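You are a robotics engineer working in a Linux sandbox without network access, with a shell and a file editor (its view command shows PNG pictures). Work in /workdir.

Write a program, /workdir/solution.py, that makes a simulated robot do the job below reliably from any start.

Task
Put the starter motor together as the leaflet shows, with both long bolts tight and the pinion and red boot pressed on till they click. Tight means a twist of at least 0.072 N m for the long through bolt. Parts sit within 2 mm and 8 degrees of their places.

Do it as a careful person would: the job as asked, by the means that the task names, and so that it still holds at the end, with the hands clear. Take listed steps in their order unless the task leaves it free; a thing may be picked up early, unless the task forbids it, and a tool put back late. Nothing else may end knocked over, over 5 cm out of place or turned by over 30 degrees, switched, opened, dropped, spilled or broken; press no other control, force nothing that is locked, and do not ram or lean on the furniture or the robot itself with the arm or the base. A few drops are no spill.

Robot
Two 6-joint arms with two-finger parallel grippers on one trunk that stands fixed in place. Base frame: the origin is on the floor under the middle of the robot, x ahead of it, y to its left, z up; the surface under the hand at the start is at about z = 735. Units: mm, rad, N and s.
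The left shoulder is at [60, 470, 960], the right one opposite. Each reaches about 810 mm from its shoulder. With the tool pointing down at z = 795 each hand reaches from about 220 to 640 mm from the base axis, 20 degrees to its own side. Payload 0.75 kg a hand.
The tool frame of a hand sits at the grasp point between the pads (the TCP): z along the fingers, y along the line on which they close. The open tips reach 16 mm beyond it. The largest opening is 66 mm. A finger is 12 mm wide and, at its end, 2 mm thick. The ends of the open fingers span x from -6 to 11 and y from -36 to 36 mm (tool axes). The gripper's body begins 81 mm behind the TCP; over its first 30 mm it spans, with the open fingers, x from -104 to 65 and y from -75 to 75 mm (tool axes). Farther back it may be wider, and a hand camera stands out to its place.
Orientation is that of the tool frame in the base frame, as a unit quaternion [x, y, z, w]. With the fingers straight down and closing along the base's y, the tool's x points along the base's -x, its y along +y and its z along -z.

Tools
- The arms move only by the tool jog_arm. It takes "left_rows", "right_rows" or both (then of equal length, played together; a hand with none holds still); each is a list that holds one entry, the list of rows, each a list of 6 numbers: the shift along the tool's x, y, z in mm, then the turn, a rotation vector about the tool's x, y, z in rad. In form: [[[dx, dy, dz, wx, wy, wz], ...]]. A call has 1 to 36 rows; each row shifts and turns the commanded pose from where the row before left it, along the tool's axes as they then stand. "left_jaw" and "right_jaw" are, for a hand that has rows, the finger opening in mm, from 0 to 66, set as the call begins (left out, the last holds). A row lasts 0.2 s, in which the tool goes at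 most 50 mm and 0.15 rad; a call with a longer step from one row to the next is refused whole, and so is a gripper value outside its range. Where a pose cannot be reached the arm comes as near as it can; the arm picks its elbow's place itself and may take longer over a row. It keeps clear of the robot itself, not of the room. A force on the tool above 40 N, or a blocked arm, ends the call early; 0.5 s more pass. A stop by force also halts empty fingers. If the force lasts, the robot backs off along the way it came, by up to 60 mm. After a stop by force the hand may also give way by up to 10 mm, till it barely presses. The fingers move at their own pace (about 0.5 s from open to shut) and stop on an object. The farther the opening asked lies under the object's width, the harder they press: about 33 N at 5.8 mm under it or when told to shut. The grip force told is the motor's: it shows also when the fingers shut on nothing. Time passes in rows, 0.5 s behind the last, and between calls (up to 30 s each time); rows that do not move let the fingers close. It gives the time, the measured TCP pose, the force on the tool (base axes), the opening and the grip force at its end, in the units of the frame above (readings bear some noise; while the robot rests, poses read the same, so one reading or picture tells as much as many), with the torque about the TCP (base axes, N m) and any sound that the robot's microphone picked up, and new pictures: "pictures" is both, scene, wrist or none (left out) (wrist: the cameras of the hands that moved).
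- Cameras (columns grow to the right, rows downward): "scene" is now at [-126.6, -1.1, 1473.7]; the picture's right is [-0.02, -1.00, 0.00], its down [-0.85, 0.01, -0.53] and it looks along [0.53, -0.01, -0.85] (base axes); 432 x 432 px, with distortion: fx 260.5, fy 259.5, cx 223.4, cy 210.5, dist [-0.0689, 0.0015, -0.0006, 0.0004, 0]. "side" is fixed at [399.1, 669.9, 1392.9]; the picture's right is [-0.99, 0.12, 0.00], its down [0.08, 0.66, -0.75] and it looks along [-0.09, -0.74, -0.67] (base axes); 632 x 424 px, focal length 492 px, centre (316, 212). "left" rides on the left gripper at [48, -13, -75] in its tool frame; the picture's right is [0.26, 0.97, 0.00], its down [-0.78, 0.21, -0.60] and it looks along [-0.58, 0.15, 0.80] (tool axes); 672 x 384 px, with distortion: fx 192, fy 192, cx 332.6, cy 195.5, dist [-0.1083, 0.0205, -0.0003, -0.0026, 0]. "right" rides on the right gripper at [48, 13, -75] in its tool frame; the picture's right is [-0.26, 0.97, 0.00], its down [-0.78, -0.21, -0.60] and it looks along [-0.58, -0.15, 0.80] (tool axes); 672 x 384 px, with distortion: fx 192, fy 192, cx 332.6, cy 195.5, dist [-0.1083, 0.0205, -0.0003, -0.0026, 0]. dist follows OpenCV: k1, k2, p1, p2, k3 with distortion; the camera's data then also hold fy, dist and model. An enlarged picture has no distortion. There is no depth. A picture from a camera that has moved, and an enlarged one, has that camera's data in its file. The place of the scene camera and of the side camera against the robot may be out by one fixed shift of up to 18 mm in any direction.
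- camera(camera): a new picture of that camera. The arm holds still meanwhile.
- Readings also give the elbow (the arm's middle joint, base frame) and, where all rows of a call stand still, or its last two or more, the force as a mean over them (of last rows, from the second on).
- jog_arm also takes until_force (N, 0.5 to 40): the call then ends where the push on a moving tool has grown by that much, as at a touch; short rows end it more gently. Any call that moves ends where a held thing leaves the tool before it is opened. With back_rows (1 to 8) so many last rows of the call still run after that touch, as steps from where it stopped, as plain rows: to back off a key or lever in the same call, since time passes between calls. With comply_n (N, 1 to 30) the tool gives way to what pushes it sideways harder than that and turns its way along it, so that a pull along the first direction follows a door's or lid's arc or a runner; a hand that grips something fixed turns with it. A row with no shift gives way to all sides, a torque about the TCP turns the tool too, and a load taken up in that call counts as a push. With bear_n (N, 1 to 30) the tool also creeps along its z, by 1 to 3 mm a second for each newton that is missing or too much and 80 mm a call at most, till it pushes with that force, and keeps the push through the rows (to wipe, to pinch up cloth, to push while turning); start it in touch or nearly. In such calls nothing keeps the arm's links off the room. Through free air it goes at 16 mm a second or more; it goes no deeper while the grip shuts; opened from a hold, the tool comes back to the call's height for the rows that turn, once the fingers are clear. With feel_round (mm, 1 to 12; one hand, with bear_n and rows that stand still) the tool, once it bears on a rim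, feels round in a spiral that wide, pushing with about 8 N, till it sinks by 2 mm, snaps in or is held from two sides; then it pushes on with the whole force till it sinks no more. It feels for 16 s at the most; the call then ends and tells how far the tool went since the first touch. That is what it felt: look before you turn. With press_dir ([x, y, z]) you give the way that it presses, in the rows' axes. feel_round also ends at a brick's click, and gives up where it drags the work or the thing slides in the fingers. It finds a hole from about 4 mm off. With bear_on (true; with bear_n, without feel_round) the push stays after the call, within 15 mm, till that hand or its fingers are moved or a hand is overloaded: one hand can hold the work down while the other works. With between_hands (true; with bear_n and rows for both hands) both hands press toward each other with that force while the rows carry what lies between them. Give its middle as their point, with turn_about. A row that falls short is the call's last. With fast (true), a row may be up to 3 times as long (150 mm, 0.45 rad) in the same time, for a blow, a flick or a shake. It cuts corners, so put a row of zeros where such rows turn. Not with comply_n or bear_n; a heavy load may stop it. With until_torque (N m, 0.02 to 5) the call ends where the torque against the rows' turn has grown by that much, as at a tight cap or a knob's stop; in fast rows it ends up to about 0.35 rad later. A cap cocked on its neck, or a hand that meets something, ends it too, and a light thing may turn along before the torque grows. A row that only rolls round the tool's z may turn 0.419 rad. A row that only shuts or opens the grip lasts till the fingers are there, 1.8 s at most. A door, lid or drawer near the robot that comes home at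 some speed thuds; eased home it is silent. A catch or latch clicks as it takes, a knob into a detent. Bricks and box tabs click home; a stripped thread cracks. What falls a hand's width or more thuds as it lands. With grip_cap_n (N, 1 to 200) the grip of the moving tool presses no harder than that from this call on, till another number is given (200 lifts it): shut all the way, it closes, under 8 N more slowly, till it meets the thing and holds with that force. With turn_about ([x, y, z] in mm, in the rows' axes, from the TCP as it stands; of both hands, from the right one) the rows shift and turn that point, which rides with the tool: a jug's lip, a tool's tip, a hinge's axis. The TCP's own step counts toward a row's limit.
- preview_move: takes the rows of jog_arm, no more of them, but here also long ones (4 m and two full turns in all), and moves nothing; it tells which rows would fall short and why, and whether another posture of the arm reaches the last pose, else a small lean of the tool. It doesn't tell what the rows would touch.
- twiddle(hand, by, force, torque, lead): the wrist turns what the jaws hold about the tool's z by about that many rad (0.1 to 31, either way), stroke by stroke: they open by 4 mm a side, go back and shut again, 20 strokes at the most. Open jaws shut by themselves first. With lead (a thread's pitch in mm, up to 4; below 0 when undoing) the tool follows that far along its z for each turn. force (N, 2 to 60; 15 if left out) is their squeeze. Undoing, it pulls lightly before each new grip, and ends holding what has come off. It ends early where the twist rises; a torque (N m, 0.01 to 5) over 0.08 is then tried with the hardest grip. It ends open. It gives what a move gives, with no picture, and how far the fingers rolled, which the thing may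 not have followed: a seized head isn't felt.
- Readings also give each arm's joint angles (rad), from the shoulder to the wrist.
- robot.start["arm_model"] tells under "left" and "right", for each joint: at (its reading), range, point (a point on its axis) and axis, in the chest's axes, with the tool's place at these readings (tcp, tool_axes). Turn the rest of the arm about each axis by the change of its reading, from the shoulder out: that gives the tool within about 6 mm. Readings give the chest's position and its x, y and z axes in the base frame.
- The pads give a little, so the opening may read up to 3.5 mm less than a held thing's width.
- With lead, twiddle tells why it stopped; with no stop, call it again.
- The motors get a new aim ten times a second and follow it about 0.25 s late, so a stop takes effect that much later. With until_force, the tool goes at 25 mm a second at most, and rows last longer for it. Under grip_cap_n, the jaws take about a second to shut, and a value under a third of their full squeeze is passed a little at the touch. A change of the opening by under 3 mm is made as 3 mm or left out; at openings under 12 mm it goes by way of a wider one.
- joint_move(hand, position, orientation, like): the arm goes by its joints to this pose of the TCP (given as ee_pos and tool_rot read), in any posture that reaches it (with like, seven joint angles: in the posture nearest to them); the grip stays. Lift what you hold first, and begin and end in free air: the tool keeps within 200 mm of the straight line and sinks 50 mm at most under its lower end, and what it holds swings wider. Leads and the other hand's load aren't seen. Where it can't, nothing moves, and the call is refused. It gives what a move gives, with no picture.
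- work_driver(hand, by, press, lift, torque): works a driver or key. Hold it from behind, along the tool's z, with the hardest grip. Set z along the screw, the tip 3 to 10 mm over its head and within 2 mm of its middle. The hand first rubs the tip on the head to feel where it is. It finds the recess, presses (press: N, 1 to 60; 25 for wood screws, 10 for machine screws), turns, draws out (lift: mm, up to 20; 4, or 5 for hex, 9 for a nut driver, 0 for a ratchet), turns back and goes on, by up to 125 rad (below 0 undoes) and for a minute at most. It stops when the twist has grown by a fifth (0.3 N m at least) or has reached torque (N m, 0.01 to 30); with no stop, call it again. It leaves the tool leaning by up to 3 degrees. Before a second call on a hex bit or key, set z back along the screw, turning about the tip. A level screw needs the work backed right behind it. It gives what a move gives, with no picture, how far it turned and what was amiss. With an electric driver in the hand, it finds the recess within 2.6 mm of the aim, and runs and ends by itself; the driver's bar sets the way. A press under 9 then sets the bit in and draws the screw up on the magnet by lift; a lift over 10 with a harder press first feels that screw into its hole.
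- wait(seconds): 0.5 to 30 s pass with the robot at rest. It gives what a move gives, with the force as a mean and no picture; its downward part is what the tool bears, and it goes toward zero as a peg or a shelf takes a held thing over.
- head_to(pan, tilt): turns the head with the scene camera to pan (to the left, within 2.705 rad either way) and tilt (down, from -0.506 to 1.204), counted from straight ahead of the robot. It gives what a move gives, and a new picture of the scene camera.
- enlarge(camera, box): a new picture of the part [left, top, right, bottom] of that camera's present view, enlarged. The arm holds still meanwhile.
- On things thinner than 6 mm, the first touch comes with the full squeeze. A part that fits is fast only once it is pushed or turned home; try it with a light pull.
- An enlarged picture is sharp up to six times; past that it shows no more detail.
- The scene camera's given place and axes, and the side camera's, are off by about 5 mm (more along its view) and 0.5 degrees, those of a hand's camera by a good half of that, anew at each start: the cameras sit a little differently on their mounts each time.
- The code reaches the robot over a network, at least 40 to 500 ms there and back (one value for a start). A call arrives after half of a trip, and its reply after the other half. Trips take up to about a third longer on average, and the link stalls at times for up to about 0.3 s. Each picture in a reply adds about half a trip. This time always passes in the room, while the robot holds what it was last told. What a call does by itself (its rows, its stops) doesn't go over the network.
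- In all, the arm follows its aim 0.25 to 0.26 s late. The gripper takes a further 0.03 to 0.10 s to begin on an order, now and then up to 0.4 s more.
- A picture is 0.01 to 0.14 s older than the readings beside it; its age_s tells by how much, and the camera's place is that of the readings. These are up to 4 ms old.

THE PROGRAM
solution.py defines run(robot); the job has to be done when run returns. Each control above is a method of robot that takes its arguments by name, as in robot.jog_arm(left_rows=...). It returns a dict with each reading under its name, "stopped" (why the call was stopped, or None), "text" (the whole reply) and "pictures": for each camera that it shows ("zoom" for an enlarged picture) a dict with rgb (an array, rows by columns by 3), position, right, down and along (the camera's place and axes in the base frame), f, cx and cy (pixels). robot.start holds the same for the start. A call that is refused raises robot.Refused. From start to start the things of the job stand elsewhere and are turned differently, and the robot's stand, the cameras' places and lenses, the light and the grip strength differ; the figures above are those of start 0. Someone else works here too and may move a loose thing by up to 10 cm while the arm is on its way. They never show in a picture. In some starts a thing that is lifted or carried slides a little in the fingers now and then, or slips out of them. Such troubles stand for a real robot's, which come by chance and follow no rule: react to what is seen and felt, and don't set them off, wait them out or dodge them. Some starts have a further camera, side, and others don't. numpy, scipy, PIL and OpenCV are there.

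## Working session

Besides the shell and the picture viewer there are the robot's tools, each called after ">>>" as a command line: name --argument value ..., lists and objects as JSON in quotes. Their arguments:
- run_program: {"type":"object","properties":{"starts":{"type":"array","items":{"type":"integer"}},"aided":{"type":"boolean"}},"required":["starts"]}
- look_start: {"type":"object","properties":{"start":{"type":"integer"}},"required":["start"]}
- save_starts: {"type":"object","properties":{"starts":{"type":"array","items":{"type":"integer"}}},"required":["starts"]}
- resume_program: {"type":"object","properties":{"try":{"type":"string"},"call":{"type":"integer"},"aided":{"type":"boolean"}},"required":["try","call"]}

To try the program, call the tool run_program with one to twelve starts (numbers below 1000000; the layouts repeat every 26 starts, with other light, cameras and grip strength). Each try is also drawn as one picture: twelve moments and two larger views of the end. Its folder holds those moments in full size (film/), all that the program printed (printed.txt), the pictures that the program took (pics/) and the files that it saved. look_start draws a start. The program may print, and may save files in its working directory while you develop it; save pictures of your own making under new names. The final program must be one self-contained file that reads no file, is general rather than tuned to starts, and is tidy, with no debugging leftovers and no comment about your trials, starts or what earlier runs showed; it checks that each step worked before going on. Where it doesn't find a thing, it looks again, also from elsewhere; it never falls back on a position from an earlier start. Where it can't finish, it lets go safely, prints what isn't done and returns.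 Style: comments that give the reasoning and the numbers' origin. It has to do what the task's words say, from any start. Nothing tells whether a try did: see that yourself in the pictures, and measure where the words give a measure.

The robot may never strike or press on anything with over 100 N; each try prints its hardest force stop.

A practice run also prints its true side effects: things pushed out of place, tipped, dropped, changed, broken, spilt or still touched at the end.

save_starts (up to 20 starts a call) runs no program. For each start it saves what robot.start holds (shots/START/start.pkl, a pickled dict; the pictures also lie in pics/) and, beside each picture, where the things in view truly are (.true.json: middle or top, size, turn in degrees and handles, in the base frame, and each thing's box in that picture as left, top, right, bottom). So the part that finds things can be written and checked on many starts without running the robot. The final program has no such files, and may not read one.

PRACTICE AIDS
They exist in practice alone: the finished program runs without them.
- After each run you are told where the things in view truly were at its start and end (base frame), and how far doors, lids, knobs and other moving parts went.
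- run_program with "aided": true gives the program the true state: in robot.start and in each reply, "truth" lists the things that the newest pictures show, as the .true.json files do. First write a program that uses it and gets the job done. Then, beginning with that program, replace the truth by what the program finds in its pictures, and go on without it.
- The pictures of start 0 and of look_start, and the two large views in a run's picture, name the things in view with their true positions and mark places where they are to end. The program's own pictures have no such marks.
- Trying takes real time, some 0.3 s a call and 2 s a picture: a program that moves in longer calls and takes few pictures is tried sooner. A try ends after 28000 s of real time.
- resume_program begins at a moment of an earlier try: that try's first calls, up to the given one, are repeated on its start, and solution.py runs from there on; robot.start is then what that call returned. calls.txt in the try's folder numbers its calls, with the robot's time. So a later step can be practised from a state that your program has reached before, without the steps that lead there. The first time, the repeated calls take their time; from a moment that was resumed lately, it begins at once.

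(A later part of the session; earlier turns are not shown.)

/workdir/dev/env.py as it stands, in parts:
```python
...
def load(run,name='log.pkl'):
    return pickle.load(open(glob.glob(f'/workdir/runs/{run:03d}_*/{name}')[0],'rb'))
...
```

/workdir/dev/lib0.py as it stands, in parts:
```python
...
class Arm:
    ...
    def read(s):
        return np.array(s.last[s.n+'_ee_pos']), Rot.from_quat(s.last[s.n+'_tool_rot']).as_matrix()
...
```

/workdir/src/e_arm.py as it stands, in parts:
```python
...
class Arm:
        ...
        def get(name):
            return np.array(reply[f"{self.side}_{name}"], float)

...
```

View /tmp/a.png

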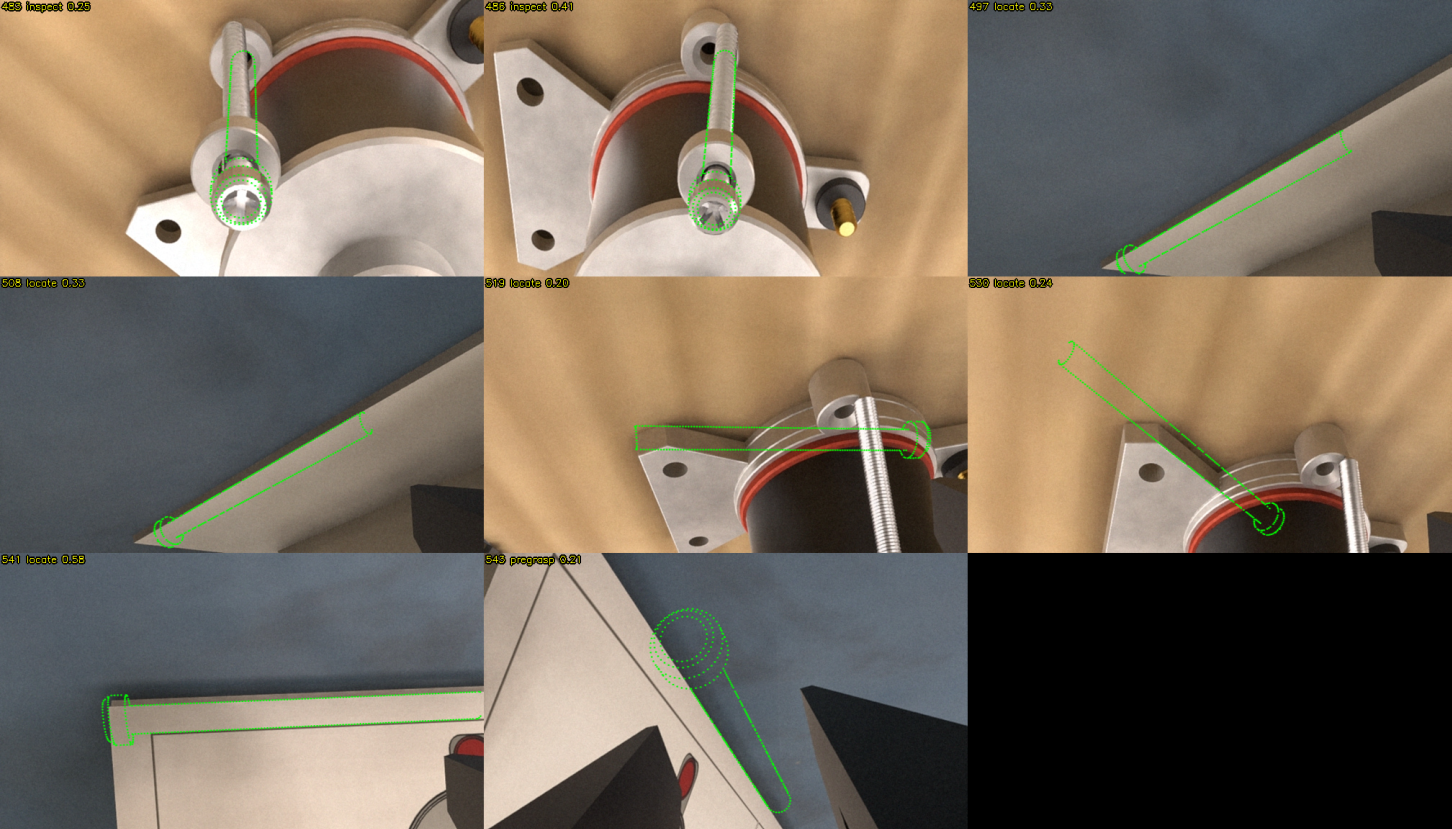

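```bash
cd /workdir; rm -f /tmp/a.png; python3 dev/rd.py 59 20 322-350 inspect,pregrasp,hold | cut -c1-220; python3 dev/br.py 59 24 | grep shim; python3 - <<'E'
import pickle,glob
d=pickle.load(open('/workdir/runs/059_start20/log.pkl','rb'))
last=None
for e in d['log']:
    if e['tag']=='truth' and 322<e['n']<360:
        t=[(a,b,c,d_) for a,b,c,d_ in e['things'] if a in('shim','bracket')]
        s=str([(a,[round(x) for x in b],round(c),d_ and round(d_)) for a,b,c,d_ in t])
        if s!=last: print(e['n'],s)
        last=s
    if e['tag']=='call' and 332<e['n']<337: print(e['n'],e['reply']['right_ee_pos'],e['reply']['right_grip_width'],e['reply']['right_grip_force'],e['reply']['stopped'])
print()
import collections
for f in sorted(glob.glob('/workdir/runs/*/log.pkl')):
    try: d=pickle.load(open(f,'rb'))
    except Exception: continue
    k=None; picks=0; ev=[]
    for e in d['log']:
        if e.get('what')=='shut': k=e['kind']; picks+=1
        if e.get('tag')=='call' and e.get('reply',{}).get('stopped') and 'left' in str(e['reply']['stopped']).split('):')[-1]: ev.append(('drop',k,e['n']))
        if e.get('what')=='hold' and (abs(e['change'][:3]).max()>3.5 or abs(e['change'][3:]).max()>.15): ev.append(('slide',k,e['n']))
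    if picks>3 or ev: print(f.split('/')[3],picks,[(a,b and b.split()[-1],c) for a,b,c in ev])
E
```

```text
322 605s inspect housi [-0.4 0.4 -0.1|-0.0 0.4 -1.9] free=[-0.4 0.4 -0.0|-0.0 0.4 -2.7] free_share=0.66 0.66
322 605s begin  task=9
325 618s locate shim 0.61
325 618s plan shim cost=0.28 arm=right lean=0
327 622s pregrasp shim 0.64
330 626s grasp shim [0.0 0.8 0.4]
332 629s shut shim width=17.90
334 631s hold shim [-0.9 -0.1 1.5|0.6 -1.3 0.0] 0.62
335 jog_arm {} ['stopped in row 16 (right hand): the held thing left the tool; the commanded pose is now the measured one']
335 636s trouble  why=the right arm stopped: stopped in row 16 (right hand): the held thing left the tool; the commanded pose is now the measured one
341 644s motor brack [-0.6 0.7 0.4|0.2 0.3 -0.0] 0.51
342 644s inspect shim [-0.0 -0.3 1.4|0.6 -0.5 0.0] free=[-4.8 0.6 5.3|-3.4 3.2 -0.1] free_share=0.24 0.15
344 650s motor brack [0.4 -0.1 -0.2|0.3 0.0 -0.0] 0.55
345 650s inspect shim [-0.1 0.4 4.6|-0.2 0.1 0.0] free=[-3.1 -3.6 5.4|-8.8 6.0 0.3] free_share=0.27 0.20
303 shim r0/0 |27 H331[0.7 0.7 -4.0|-1.2 1.2 0.0]0.22 {331 shim is not seen in fingers} H336[4.4 -0.3 -0.8|-0.5 7.4 0.1]0.11 {336 shim is not seen in fingers} H341[0.9 1.0 -0.4|-0.4 -2.7 0.0]0.11
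351 shim r0/0 |-0 =>1.0 0.72
325 [('bracket', [359, -81, 756], -89, 0), ('shim', [305, -175, 754], -90, 0)]
333 [307.1, -170.2, 785.7] 17.2 9.5 None
334 [('bracket', [359, -81, 756], -89, 0), ('shim', [306, -174, 770], -94, 0)]
335 [356.7, -78.0, 885.8] 0.0 0.1 stopped in row 16 (right hand): the held thing left the tool; the commanded pose is now the measured one
336 [356.6, -78.1, 885.7] 0.0 0.1 None
341 [('bracket', [359, -81, 756], -89, 0), ('shim', [346, -95, 805], 23, 31)]

022_start0 2 [('slide', 'bearing', 88)]
022_start2 5 [('slide', 'brush', 208)]
022_start4 5 []
023_start0 8 [('drop', 'ring', 478)]
023_start2 6 [('slide', 'brush', 166), ('drop', 'ring', 226)]
023_start4 6 [('drop', 'ring', 224)]
032_start0 9 []
032_start2 11 []
032_start4 3 [('slide', 'holder', 111)]
034_start2 0 [('drop', None, 500)]
040_start2 0 [('drop', None, 656)]
041_start2 0 [('drop', None, 774)]
042_start2 8 [('slide', 'pinion', 736), ('slide', 'pinion', 811), ('drop', 'pinion', 826)]
047_start16 11 [('drop', 'bolt', 655), ('drop', 'bolt', 1087), ('drop', 'bolt', 1153), ('drop', 'bolt', 1226), ('drop', 'bolt', 1295), ('drop', 'bolt', 1360), ('drop', 'bolt', 1430), ('drop', 'bolt', 1495)]
047_start26 7 []
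047_start27 11 [('slide', 'ring', 245), ('drop', 'bolt', 685), ('drop', 'bolt', 711), ('drop', 'bolt', 735), ('drop', 'bolt', 761), ('drop', 'bolt', 785), ('drop', 'bolt', 809), ('drop', 'bolt', 838)]
047_start29 7 []
047_start32 15 [('slide', 'bolt', 513), ('slide', 'boot', 934)]
047_start39 15 []
048_start27 0 [('drop', None, 885)]
049_start27 0 [('drop', None, 724), ('drop', None, 737)]
054_start27 0 [('drop', None, 700), ('drop', None, 740), ('drop', None, 756)]
055_start27 0 [('drop', None, 682)]
056_start1 1 [('slide', 'boot', 73)]
056_start32 15 [('slide', 'boot', 366)]
056_start39 34 []
058_start26 0 [('drop', None, 381)]
059_start10 11 []
059_start20 10 [('drop', 'shim', 335)]
059_start24 12 [('slide', 'shim', 331), ('slide', 'shim', 336)]
059_start29 11 []
059_start8 17 []
059_start9 6 []
```

View /tmp/a.png

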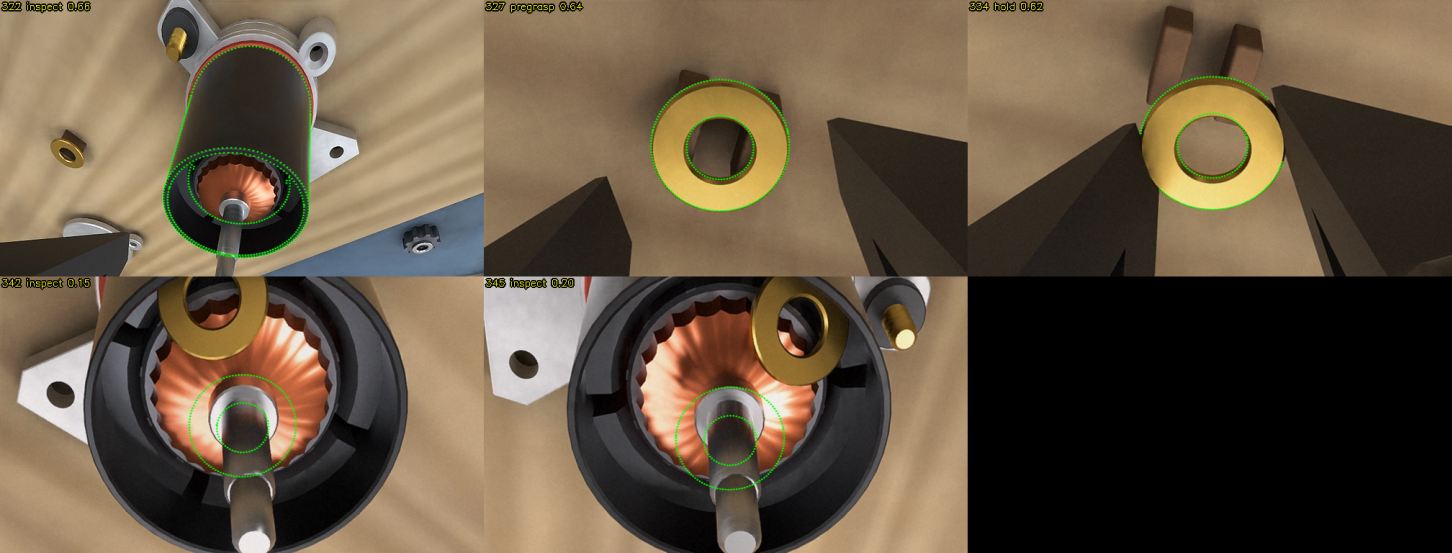

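```bash
cd /workdir; for s in 8 24 29; do echo == $s; python3 dev/bt.py 59 $s | cut -c1-105 | sed 's/cov z822.[0-9] //; s/tw0.0/t/' ; done
```

```text
== 8
523 - t40 - 5.59 F14 w 8.0 >8.0 th288 z792.0 m(407,0,-88)
532 - t40 - 5.59 F7 w 8.0 >8.0 th248 z791.0 m(407,-1,-88)
542 - t40 held 4.11 F0 w 7.8 >7.8 th124 z791.0 m(407,-3,-87)
563 + t40 held 4.66 F2 w 7.8 >7.8 th238 z792.0 m(404,-1,-89)
572 + t40 held 0.53 F0 w 7.8 >7.8 th267 z792.0 m(403,-1,-89)
584 + t00 - 0.71 F17 w 7.8 >7.8 th307 z792.0 m(403,1,-89)
595 + t00 - 0.71 F20 w 7.8 >7.8 th347 z792.0 m(402,1,-89)
607 + t00 - 0.71 F21 w 8.0 >8.0 th 25 z791.0 m(402,1,-90)
618 + t72 - 0.30 F9 w 8.0 >8.0 th 41 z791.0 m(402,1,-90)
632 + t00 - 0.70 F23 w 7.8 >7.8 th 82 z791.0 m(402,2,-88)
646 + t72 - 0.29 F9 w 7.8 >7.8 th 98 z791.0 m(402,2,-89)
657 + t00 - 0.70 F23 w 7.8 >7.8 th136 z791.0 m(401,2,-88)
669 + t72 - 0.29 F13 w 7.8 >7.8 th152 z791.0 m(401,2,-88)
683 + t00 - 0.70 F22 w 7.8 >7.8 th190 z791.0 m(400,2,-87)
692 + t40 - 5.58 F16 w 7.8 >7.8 th148 z790.0 m(400,3,-86)
704 + t40 held 4.44 F1 w 7.8 >7.8 th 39 z790.0 m(398,3,-88)
717 + t40 - 0.79 F14 w 7.8 >7.8 th 85 z790.0 m(398,4,-88)
728 + t40 - 5.59 F16 w 7.8 >7.8 th 48 z789.0 m(398,5,-87)
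741 + t40 - 5.59 F13 w 7.3 >7.3 th 10 z788.0 m(398,5,-86)
752 + t40 held 4.56 F2 w 7.8 >7.8 th270 z788.0 m(397,8,-86)
769 + t40 - 0.79 F14 w 7.8 >7.8 th316 z788.0 m(397,8,-86)
772 a bolt does not get tight
793 + t40 held 0.89 F4 w 7.8 >7.8 th  8 z788.0 cov z823.0 m(397,9,-85)
803 + t40 held 0.07 F0 w 7.8 >7.8 th 11 z788.0 cov z823.0 m(397,9,-85)
820 + t00 - 0.70 F22 w 7.8 >7.8 th 51 z787.0 cov z823.0 m(396,9,-84)
832 + t00 - 0.70 F21 w 7.8 >7.8 th 90 z787.0 cov z823.0 m(397,9,-86)
900 the fingers miss the bolt's head 7.6 7.6 7.6 7.6 7.6 12.8
920 + t40 held 0.04 F4 w 7.8 >7.8 th 84 z787.0 cov z823.0 m(394,8,-80)
938 + t40 held 0.01 F0 w 8.0 >8.0 th 82 z787.0 cov z823.0 m(394,8,-78)
949 + t00 - 0.71 F22 w 7.8 >7.3 th 94 z787.0 cov z823.0 m(393,8,-78)
1006 + t00 - 0.71 F18 w 7.6 7.6 7.6 7.6 7.8 >7.3 th100 z787.0 cov z823.0 m(390,8,-73)
1069 the fingers miss the bolt's head 12.8 12.8 7.6 7.6 7.6 12.8
1088 + t40 held 0.05 F3 w 7.6 >7.8 th 97 z787.0 cov z823.0 m(388,8,-69)
1097 + t40 held 0.08 F-1 w 8.0 >8.0 th101 z787.0 cov z823.0 m(388,8,-69)
1107 + t00 - 0.70 F20 w 7.8 >7.3 th105 z787.0 cov z823.0 m(386,9,-68)
1119 + t00 - 0.70 F20 w 7.8 >7.8 th143 z787.0 cov z823.0 m(386,8,-69)
1130 + t00 - 0.70 F19 w 8.0 >7.8 th172 z787.0 cov z823.0 m(385,8,-68)
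1150 + t72 held 0.03 F0 w 7.3 7.8 >7.8 th171 z787.0 cov z823.0 m(383,9,-65)
1176 - t40 - 5.59 F10 w 7.8 >7.8 th 80 z790.0 cov z823.0 m(384,7,-65)
1185 - t40 held 0.03 F3 w 7.6 >7.6 th 77 z790.0 cov z823.0 m(384,6,-65)
1197 - t40 - 0.79 F9 w 7.8 >7.8 th119 z790.0 cov z823.0 m(384,4,-67)
1215 - t40 held 0.08 F4 w 7.6 >7.3 th114 z790.0 cov z823.0 m(385,2,-67)
1225 - t40 - 0.79 F7 w 7.8 >7.8 th157 z790.0 cov z823.0 m(385,0,-69)
1236 - t40 - 5.59 F11 w 7.8 >7.8 th114 z789.0 m(385,-2,-71)
1247 - t40 held 3.20 F-0 w 7.1 >7.3 th285 z789.0 m(385,-4,-72)
1290 - t40 held 0.69 F0 w 7.6 7.3 7.3 7.8 >7.8 th321 z788.0 m(386,-7,-72)
1301 - t00 - 0.71 F21 w 7.8 >7.8 th359 z788.0 m(386,-10,-74)
1312 - t00 - 0.71 F21 w 7.8 >7.8 th 38 z788.0 m(387,-12,-75)
1332 - t00 - 0.71 F20 w 7.1 7.8 >7.8 th 76 z788.0 m(387,-14,-75)
1348 - t72 - 0.29 F14 w 7.6 8.0 >8.0 th 90 z788.0 m(388,-16,-75)
1358 - t00 - 0.70 F20 w 7.8 >7.8 th128 z788.0 m(388,-18,-76)
1371 - t72 - 0.29 F12 w 7.8 >7.8 th141 z788.0 m(388,-19,-76)
1398 - t00 - 0.70 F21 w 7.6 7.6 7.8 >7.8 th179 z788.0 m(389,-22,-75)
1408 - t72 - 0.29 F11 w 7.8 >7.8 th191 z788.0 m(390,-23,-75)
1418 - t00 - 0.70 F22 w 7.8 >7.8 th227 z788.0 m(390,-24,-76)
1421 a bolt does not get tight
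1440 - t40 held 0.08 F0 w 7.3 >7.3 th231 z788.0 m(390,-25,-76)
1460 - t40 held 0.02 F-1 w 7.3 7.3 7.8 >7.8 th231 z788.0 m(391,-27,-75)
1482 - t00 - 0.71 F20 w 7.3 7.8 >7.8 th268 z788.0 m(391,-30,-77)
1493 - t00 - 0.71 F20 w 7.8 >7.8 th306 z788.0 m(392,-32,-78)
1506 - t00 - 0.71 F25 w 7.8 >8.0 th335 z788.0 m(392,-33,-79)
1515 - t72 held 0.17 F0 w 7.8 >7.8 th337 z788.0 m(393,-34,-79)
== 24
331 the shim is not seen in the fingers
336 the shim is not seen in the fingers
516 - t40 held 3.05 F3 w 7.9 >7.9 th138 z792.0 m(350,-119,-99)
538 + t40 - 5.60 F12 w 7.9 >7.9 th283 z792.0 m(347,-120,-94)
546 + t40 held 0.84 F4 w 7.9 >7.9 th331 z792.0 m(346,-119,-93)
562 + t40 - 0.79 F7 w 7.7 >7.7 th 18 z791.0 m(345,-118,-92)
573 + t40 held 4.58 F2 w 7.7 >7.7 th280 z791.0 m(344,-117,-90)
589 + t40 - 0.79 F10 w 7.9 >7.9 th327 z791.0 m(343,-117,-88)
601 + t40 held 0.95 F3 w 7.9 >7.9 th 22 z791.0 m(343,-116,-87)
621 + t40 - 0.79 F9 w 7.7 >7.7 th 66 z791.0 m(342,-115,-87)
624 a bolt does not get tight
642 + t40 held 3.37 F4 w 7.7 >7.7 th262 z790.0 m(340,-114,-84)
653 + t40 - 0.80 F9 w 7.7 >7.7 th307 z790.0 m(339,-114,-83)
662 + t40 held 3.50 F1 w 7.7 >7.7 th149 z790.0 m(338,-112,-82)
673 + t40 - 0.80 F8 w 7.7 >7.7 th195 z789.0 m(338,-111,-80)
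685 + t40 held 1.64 F0 w 7.7 >7.7 th290 z789.0 m(335,-111,-78)
695 + t40 - 0.79 F8 w 7.9 >7.9 th337 z789.0 m(335,-110,-77)
698 a bolt does not get tight
715 + t40 held 1.95 F5 w 7.9 >7.9 th 89 z789.0 m(334,-108,-75)
726 + t40 - 0.80 F8 w 7.7 >7.7 th135 z789.0 m(333,-107,-74)
738 + t40 held 1.37 F0 w 7.7 >7.7 th214 z789.0 m(331,-105,-73)
752 + t40 - 0.79 F7 w 7.7 >7.7 th260 z789.0 m(329,-104,-72)
762 + t40 held 1.87 F1 w 7.7 >7.7 th  8 z788.0 m(327,-103,-71)
771 + t40 - 0.79 F10 w 7.7 >7.7 th 55 z788.0 m(327,-102,-69)
774 a bolt does not get tight
800 + t40 - 5.58 F16 w 7.5 >7.3 th 16 z787.0 cov z824.0 m(324,-101,-66)
810 + t40 held 0.17 F-0 w 7.5 >7.5 th 22 z787.0 cov z824.0 m(324,-99,-66)
879 + t40 held 0.36 F1 w 7.5 7.5 7.5 7.5 7.7 >7.5 th 35 z787.0 cov z824.0 m(321,-94,-66)
900 + t00 - 0.71 F18 w 7.7 >7.7 th 71 z787.0 cov z824.0 m(320,-93,-66)
999 the fingers miss the bolt's head 7.5 7.5 7.5 7.5 7.5 7.5
1016 + t40 held 0.06 F3 w 7.5 >7.3 th 57 z787.0 cov z824.0 m(317,-87,-66)
1104 the fingers miss the bolt's head 7.5 7.5 7.3 7.3 7.5 7.5
== 29
477 - t40 held 4.17 F2 w 8.2 >8.2 th215 z792.0 m(364,-84,-88)
499 + t40 held 0.71 F4 w 8.2 >8.2 th336 z792.0 m(364,-83,-87)
509 + t40 - 0.79 F8 w 8.2 >8.2 th 24 z792.0 m(363,-82,-85)
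522 + t40 held 1.12 F-0 w 7.8 >7.8 th 87 z792.0 m(362,-80,-83)
536 + t40 held 0.57 F0 w 7.8 >7.8 th119 z792.0 m(361,-79,-82)
548 + t00 - 0.70 F26 w 7.8 >7.8 th157 z792.0 m(361,-77,-82)
560 + t00 - 0.70 F21 w 8.2 >8.2 th197 z792.0 m(360,-75,-81)
572 + t00 - 0.70 F19 w 8.2 >8.2 th236 z792.0 m(360,-74,-81)
585 + t00 - 0.71 F22 w 8.2 >8.2 th274 z792.0 m(359,-72,-80)
596 + t00 - 0.70 F20 w 8.2 >7.8 th312 z792.0 m(358,-71,-80)
607 + t00 - 0.70 F22 w 7.8 >7.8 th352 z792.0 m(357,-70,-79)
619 + t00 - 0.70 F23 w 8.2 >8.2 th 30 z791.0 m(356,-68,-79)
630 + t00 - 0.69 F25 w 7.8 >7.8 th 68 z791.0 m(356,-66,-78)
643 + t50 - 0.29 F12 w 8.2 >8.2 th 83 z791.0 m(355,-65,-77)
654 + t00 - 0.71 F21 w 8.2 >8.2 th121 z791.0 m(354,-63,-76)
670 + t50 - 0.29 F14 w 7.8 >7.8 th135 z791.0 m(354,-61,-76)
683 + t00 - 0.70 F24 w 7.8 >7.8 th174 z791.0 m(353,-59,-76)
702 + t50 - 0.28 F14 w 8.2 >8.2 th187 z791.0 m(353,-58,-76)
719 + t00 - 0.70 F23 w 8.2 >7.8 th224 z791.0 m(352,-57,-75)
737 + t40 held 1.58 F4 w 7.8 >8.2 th314 z791.0 m(350,-55,-74)
748 + t40 - 0.80 F8 w 8.2 >8.2 th  1 z791.0 m(350,-54,-73)
751 a bolt does not get tight
769 + t40 - 5.60 F12 w 7.8 >8.2 th321 z790.0 m(349,-53,-71)
779 + t40 - 5.59 F13 w 7.8 >7.8 th281 z789.0 m(347,-51,-72)
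787 + t40 - 5.59 F14 w 8.2 >8.2 th243 z789.0 m(346,-50,-69)
795 + t40 - 5.60 F10 w 7.5 >7.5 th205 z788.0 m(344,-48,-67)
809 + t40 held 2.43 F3 w 7.8 >7.8 th343 z788.0 cov z823.0 m(342,-48,-66)
820 + t40 held 0.60 F1 w 7.8 >7.8 th 17 z787.0 cov z824.0 m(341,-46,-66)
893 the fingers miss the bolt's head 7.5 7.5 7.5 7.5 7.5 7.5
914 + t40 held 0.35 F1 w 7.5 >7.5 th 29 z787.0 cov z824.0 m(336,-33,-67)
934 + t40 held 0.06 F0 w 7.8 >7.8 th 33 z787.0 cov z824.0 m(334,-31,-66)
955 + t00 - 0.71 F21 w 7.8 >7.8 th 66 z787.0 cov z824.0 m(333,-30,-67)
1007 + t00 - 0.71 F26 w 7.5 7.5 7.8 >7.5 th 85 z787.0 cov z824.0 m(330,-24,-63)
1043 + t00 - 0.70 F26 w 7.5 7.8 >7.5 th 97 z787.0 cov z824.0 m(328,-21,-61)
1063 + t00 - 0.71 F18 w 7.8 >7.5 th105 z787.0 cov z824.0 m(328,-20,-62)
1163 + t00 - 0.70 F25 w 7.5 7.5 7.5 7.5 7.5 7.8 >7.5 th112 z787.0 cov z824.0 m(330,-16,-59)
1262 the fingers miss the bolt's head 7.5 7.5 7.5 7.5 7.5 7.5
```

```bash
cd /workdir; for s in 8 24 29 10; do tail -n 1 runs/059_start$s/printed.txt; grep -c enlarge runs/059_start$s/calls.txt; tail -n 1 runs/059_start$s/calls.txt | cut -c1-80; done; python3 - <<'E'
import pickle,glob,collections,numpy as np
sq={}; fin=collections.defaultdict(list)
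for f in sorted(glob.glob('/workdir/runs/*/log.pkl')):
    run=int(f.split('/')[3][:3])
    try: d=pickle.load(open(f,'rb'))
    except Exception: continue
    s=int(f.split('/')[3].split('start')[1]); L=d['log']
    v=[max(e['reply'].get('left_grip_force',0),e['reply'].get('right_grip_force',0)) for e in L if e.get('tag')=='call' and 'reply' in e]
    if v and max(v)>15: sq[s]=max(sq.get(s,0),max(v))
    if run>=32:
        low=[]
        for e in L:
            if e.get('what')=='lower': low.append(e)
            if e.get('what')=='settled': low=[]
            if e.get('what')=='inspect' and low: fin[e['kind']].append('%.1f'%low[-1]['h']+('' if e['share']>.35 and e['off'][2]<1.8 else '!')); low=[]
print(sq)
for k,v in fin.items(): print(k,*v)
d=pickle.load(open('/workdir/runs/059_start8/log.pkl','rb'))
print([(e['task'],e['n'],round(e['t'])) for e in d['log'] if e.get('what')=='begin'])
E
```

```text
cpu 326
298
1682 3018.9 s jog_arm
cpu 210
210
1109 1894.7 s jog_arm
cpu 230
215
1267 2345.8 s jog_arm
cpu 244
250
620 1347.9 s jog_arm
{0: 33.8, 2: 33.9, 4: 33.7, 16: 29.0, 26: 33.7, 27: 33.9, 29: 23.8, 32: 33.8, 39: 33.9, 8: 33.9, 10: 33.9, 20: 33.9, 24: 33.7, 9: 33.6}
bearing 2.4 0.7 1.9 0.7 1.9 0.3 0.1 0.3 0.3 0.4 0.5 0.2 0.7 0.9 0.6
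brush holder 0.2 0.0 -0.1 0.6 0.5 0.1 0.9 -0.4 -0.2 -0.3 -0.2 0.1 -0.1 0.3
brush -0.1 0.5 -0.1 -0.7 0.0 -0.4 2.5 0.6 0.8 0.7 1.4! 0.6 0.3 1.4 -0.2 0.0 -0.0 1.0 0.1 -0.3 -0.3 0.1 2.0 0.1 3.2 1.4 3.5! 1.9! 1.6!
armature -0.8 0.0 -0.0 0.3 -0.3 -0.0! -0.3 -0.9 0.0 0.3 -0.5 1.0! -0.1
housing -0.6 -1.3 0.0 -1.8 -1.5 -0.6 -1.2 -0.5 -0.0 -1.5
shim 0.9 -0.1 -1.2 0.4 -0.2 -0.4 -0.4 0.3 0.2
nose cover 1.1 0.8 0.8 1.0 0.2 0.5 1.0 2.5 0.4
through bolt 4.2! 4.9! 0.7 0.6 -0.0 0.2 1.0 2.0 -0.4 0.0 -0.2 0.1! 0.4 0.1 -0.5 -0.3 -0.9 -0.2
pinion 1.5 0.7 0.5 0.3
boot 0.8! 2.4! 3.7! 5.3! 2.7!
[(0, 0, 0), (1, 59, 122), (2, 85, 166), (3, 116, 211), (4, 147, 255), (5, 203, 361), (6, 242, 424), (7, 273, 484), (8, 307, 552), (9, 343, 618), (10, 379, 678), (11, 414, 734), (12, 458, 801), (13, 499, 864), (14, 1520, 2669), (15, 1567, 2749)]
```

```bash
cd /workdir; python3 - <<'E'
exec(open('/workdir/dev/rd.py').read().split("if __name__")[0])
for s,a,b in ((29,900,1170),(8,800,1150),(8,1440,1520)):
    d=pickle.load(open('/workdir/runs/059_start%d/log.pkl'%s,'rb')); L=d['log']; C={e['n']:e for e in L if e['tag']=='call'}
    print('==',s); out=[]
    for e in L:
        if e['tag']!='note' or not a<=e['n']<=b: continue
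        if e['what']=='nip':
            out.append('%.1f@%.1f'%(e['width'],0.6+e['h']-e['miss'][2])); n0=e['n']
        if e['what']=='stroke':
            arm=[k for k in C[n0]['args'] if 'jaw' in k][0].split('_')[0]
            z=[C[n]['reply'][arm+'_ee_pos'][2] for n in range(n0,e['n']+1) if n in C]
            w=[C[n]['reply'][arm+'_grip_width'] for n in range(n0,e['n']+1) if n in C]
            if e['twist']==0: print(e['n'],*out,'dz',*['%.1f'%(v-z[0]) for v in z[1:]],'w',*w[1:])
            out=[]
        if e['what']=='trouble': print('  T',*out); out=[]
E
```

```text
== 29
955 7.8@2.0 dz 0.3 0.2 0.1 w 7.8 7.8 7.8
1007 7.5@1.9 7.5@1.8 7.8@1.9 dz 0.2 0.1 0.0 w 7.8 7.5 7.5
1043 7.5@2.4 7.8@2.6 dz 0.3 0.2 0.0 w 7.8 7.8 7.5
1063 7.8@2.5 dz 0.3 0.6 0.5 w 7.8 7.8 7.5
1163 7.5@2.7 7.5@2.7 7.5@2.9 7.5@2.7 7.5@2.9 7.8@2.6 dz 0.4 0.6 0.4 w 7.5 7.5 7.5
== 8
820 7.8@0.6 dz -0.1 0.1 -0.2 w 7.8 7.8 7.8
832 7.8@0.6 dz 0.0 -0.2 -0.2 w 7.8 7.8 7.8
  T 7.6@1.2 7.6@1.1 7.6@0.9 7.6@1.2 7.6@1.1 12.8@-0.9
949 7.8@2.1 dz 0.0 -0.4 -0.3 w 7.8 7.3 7.3
1006 7.6@1.7 7.6@1.5 7.6@1.8 7.6@1.5 7.8@1.5 dz 0.2 0.2 0.4 w 7.6 7.6 7.3
  T 12.8@0.9 12.8@0.9 7.6@2.6 7.6@2.8 7.6@2.6 12.8@0.5
1107 7.8@1.3 dz 0.1 0.1 0.1 w 7.6 7.3 7.3
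1119 7.8@0.8 dz -0.1 -0.1 -0.1 w 7.8 7.8 7.8
1130 8.0@0.8 dz -0.2 -0.4 0.1 w 8.0 8.0 7.8
== 8
1482 7.3@1.2 7.8@0.9 dz -0.2 -0.3 -0.4 w 7.8 7.8 7.8
1493 7.8@1.2 dz -0.4 -0.6 -0.6 w 7.8 7.8 7.8
1506 7.8@1.0 dz -0.1 -0.3 -0.3 w 7.8 7.8 8.0
```

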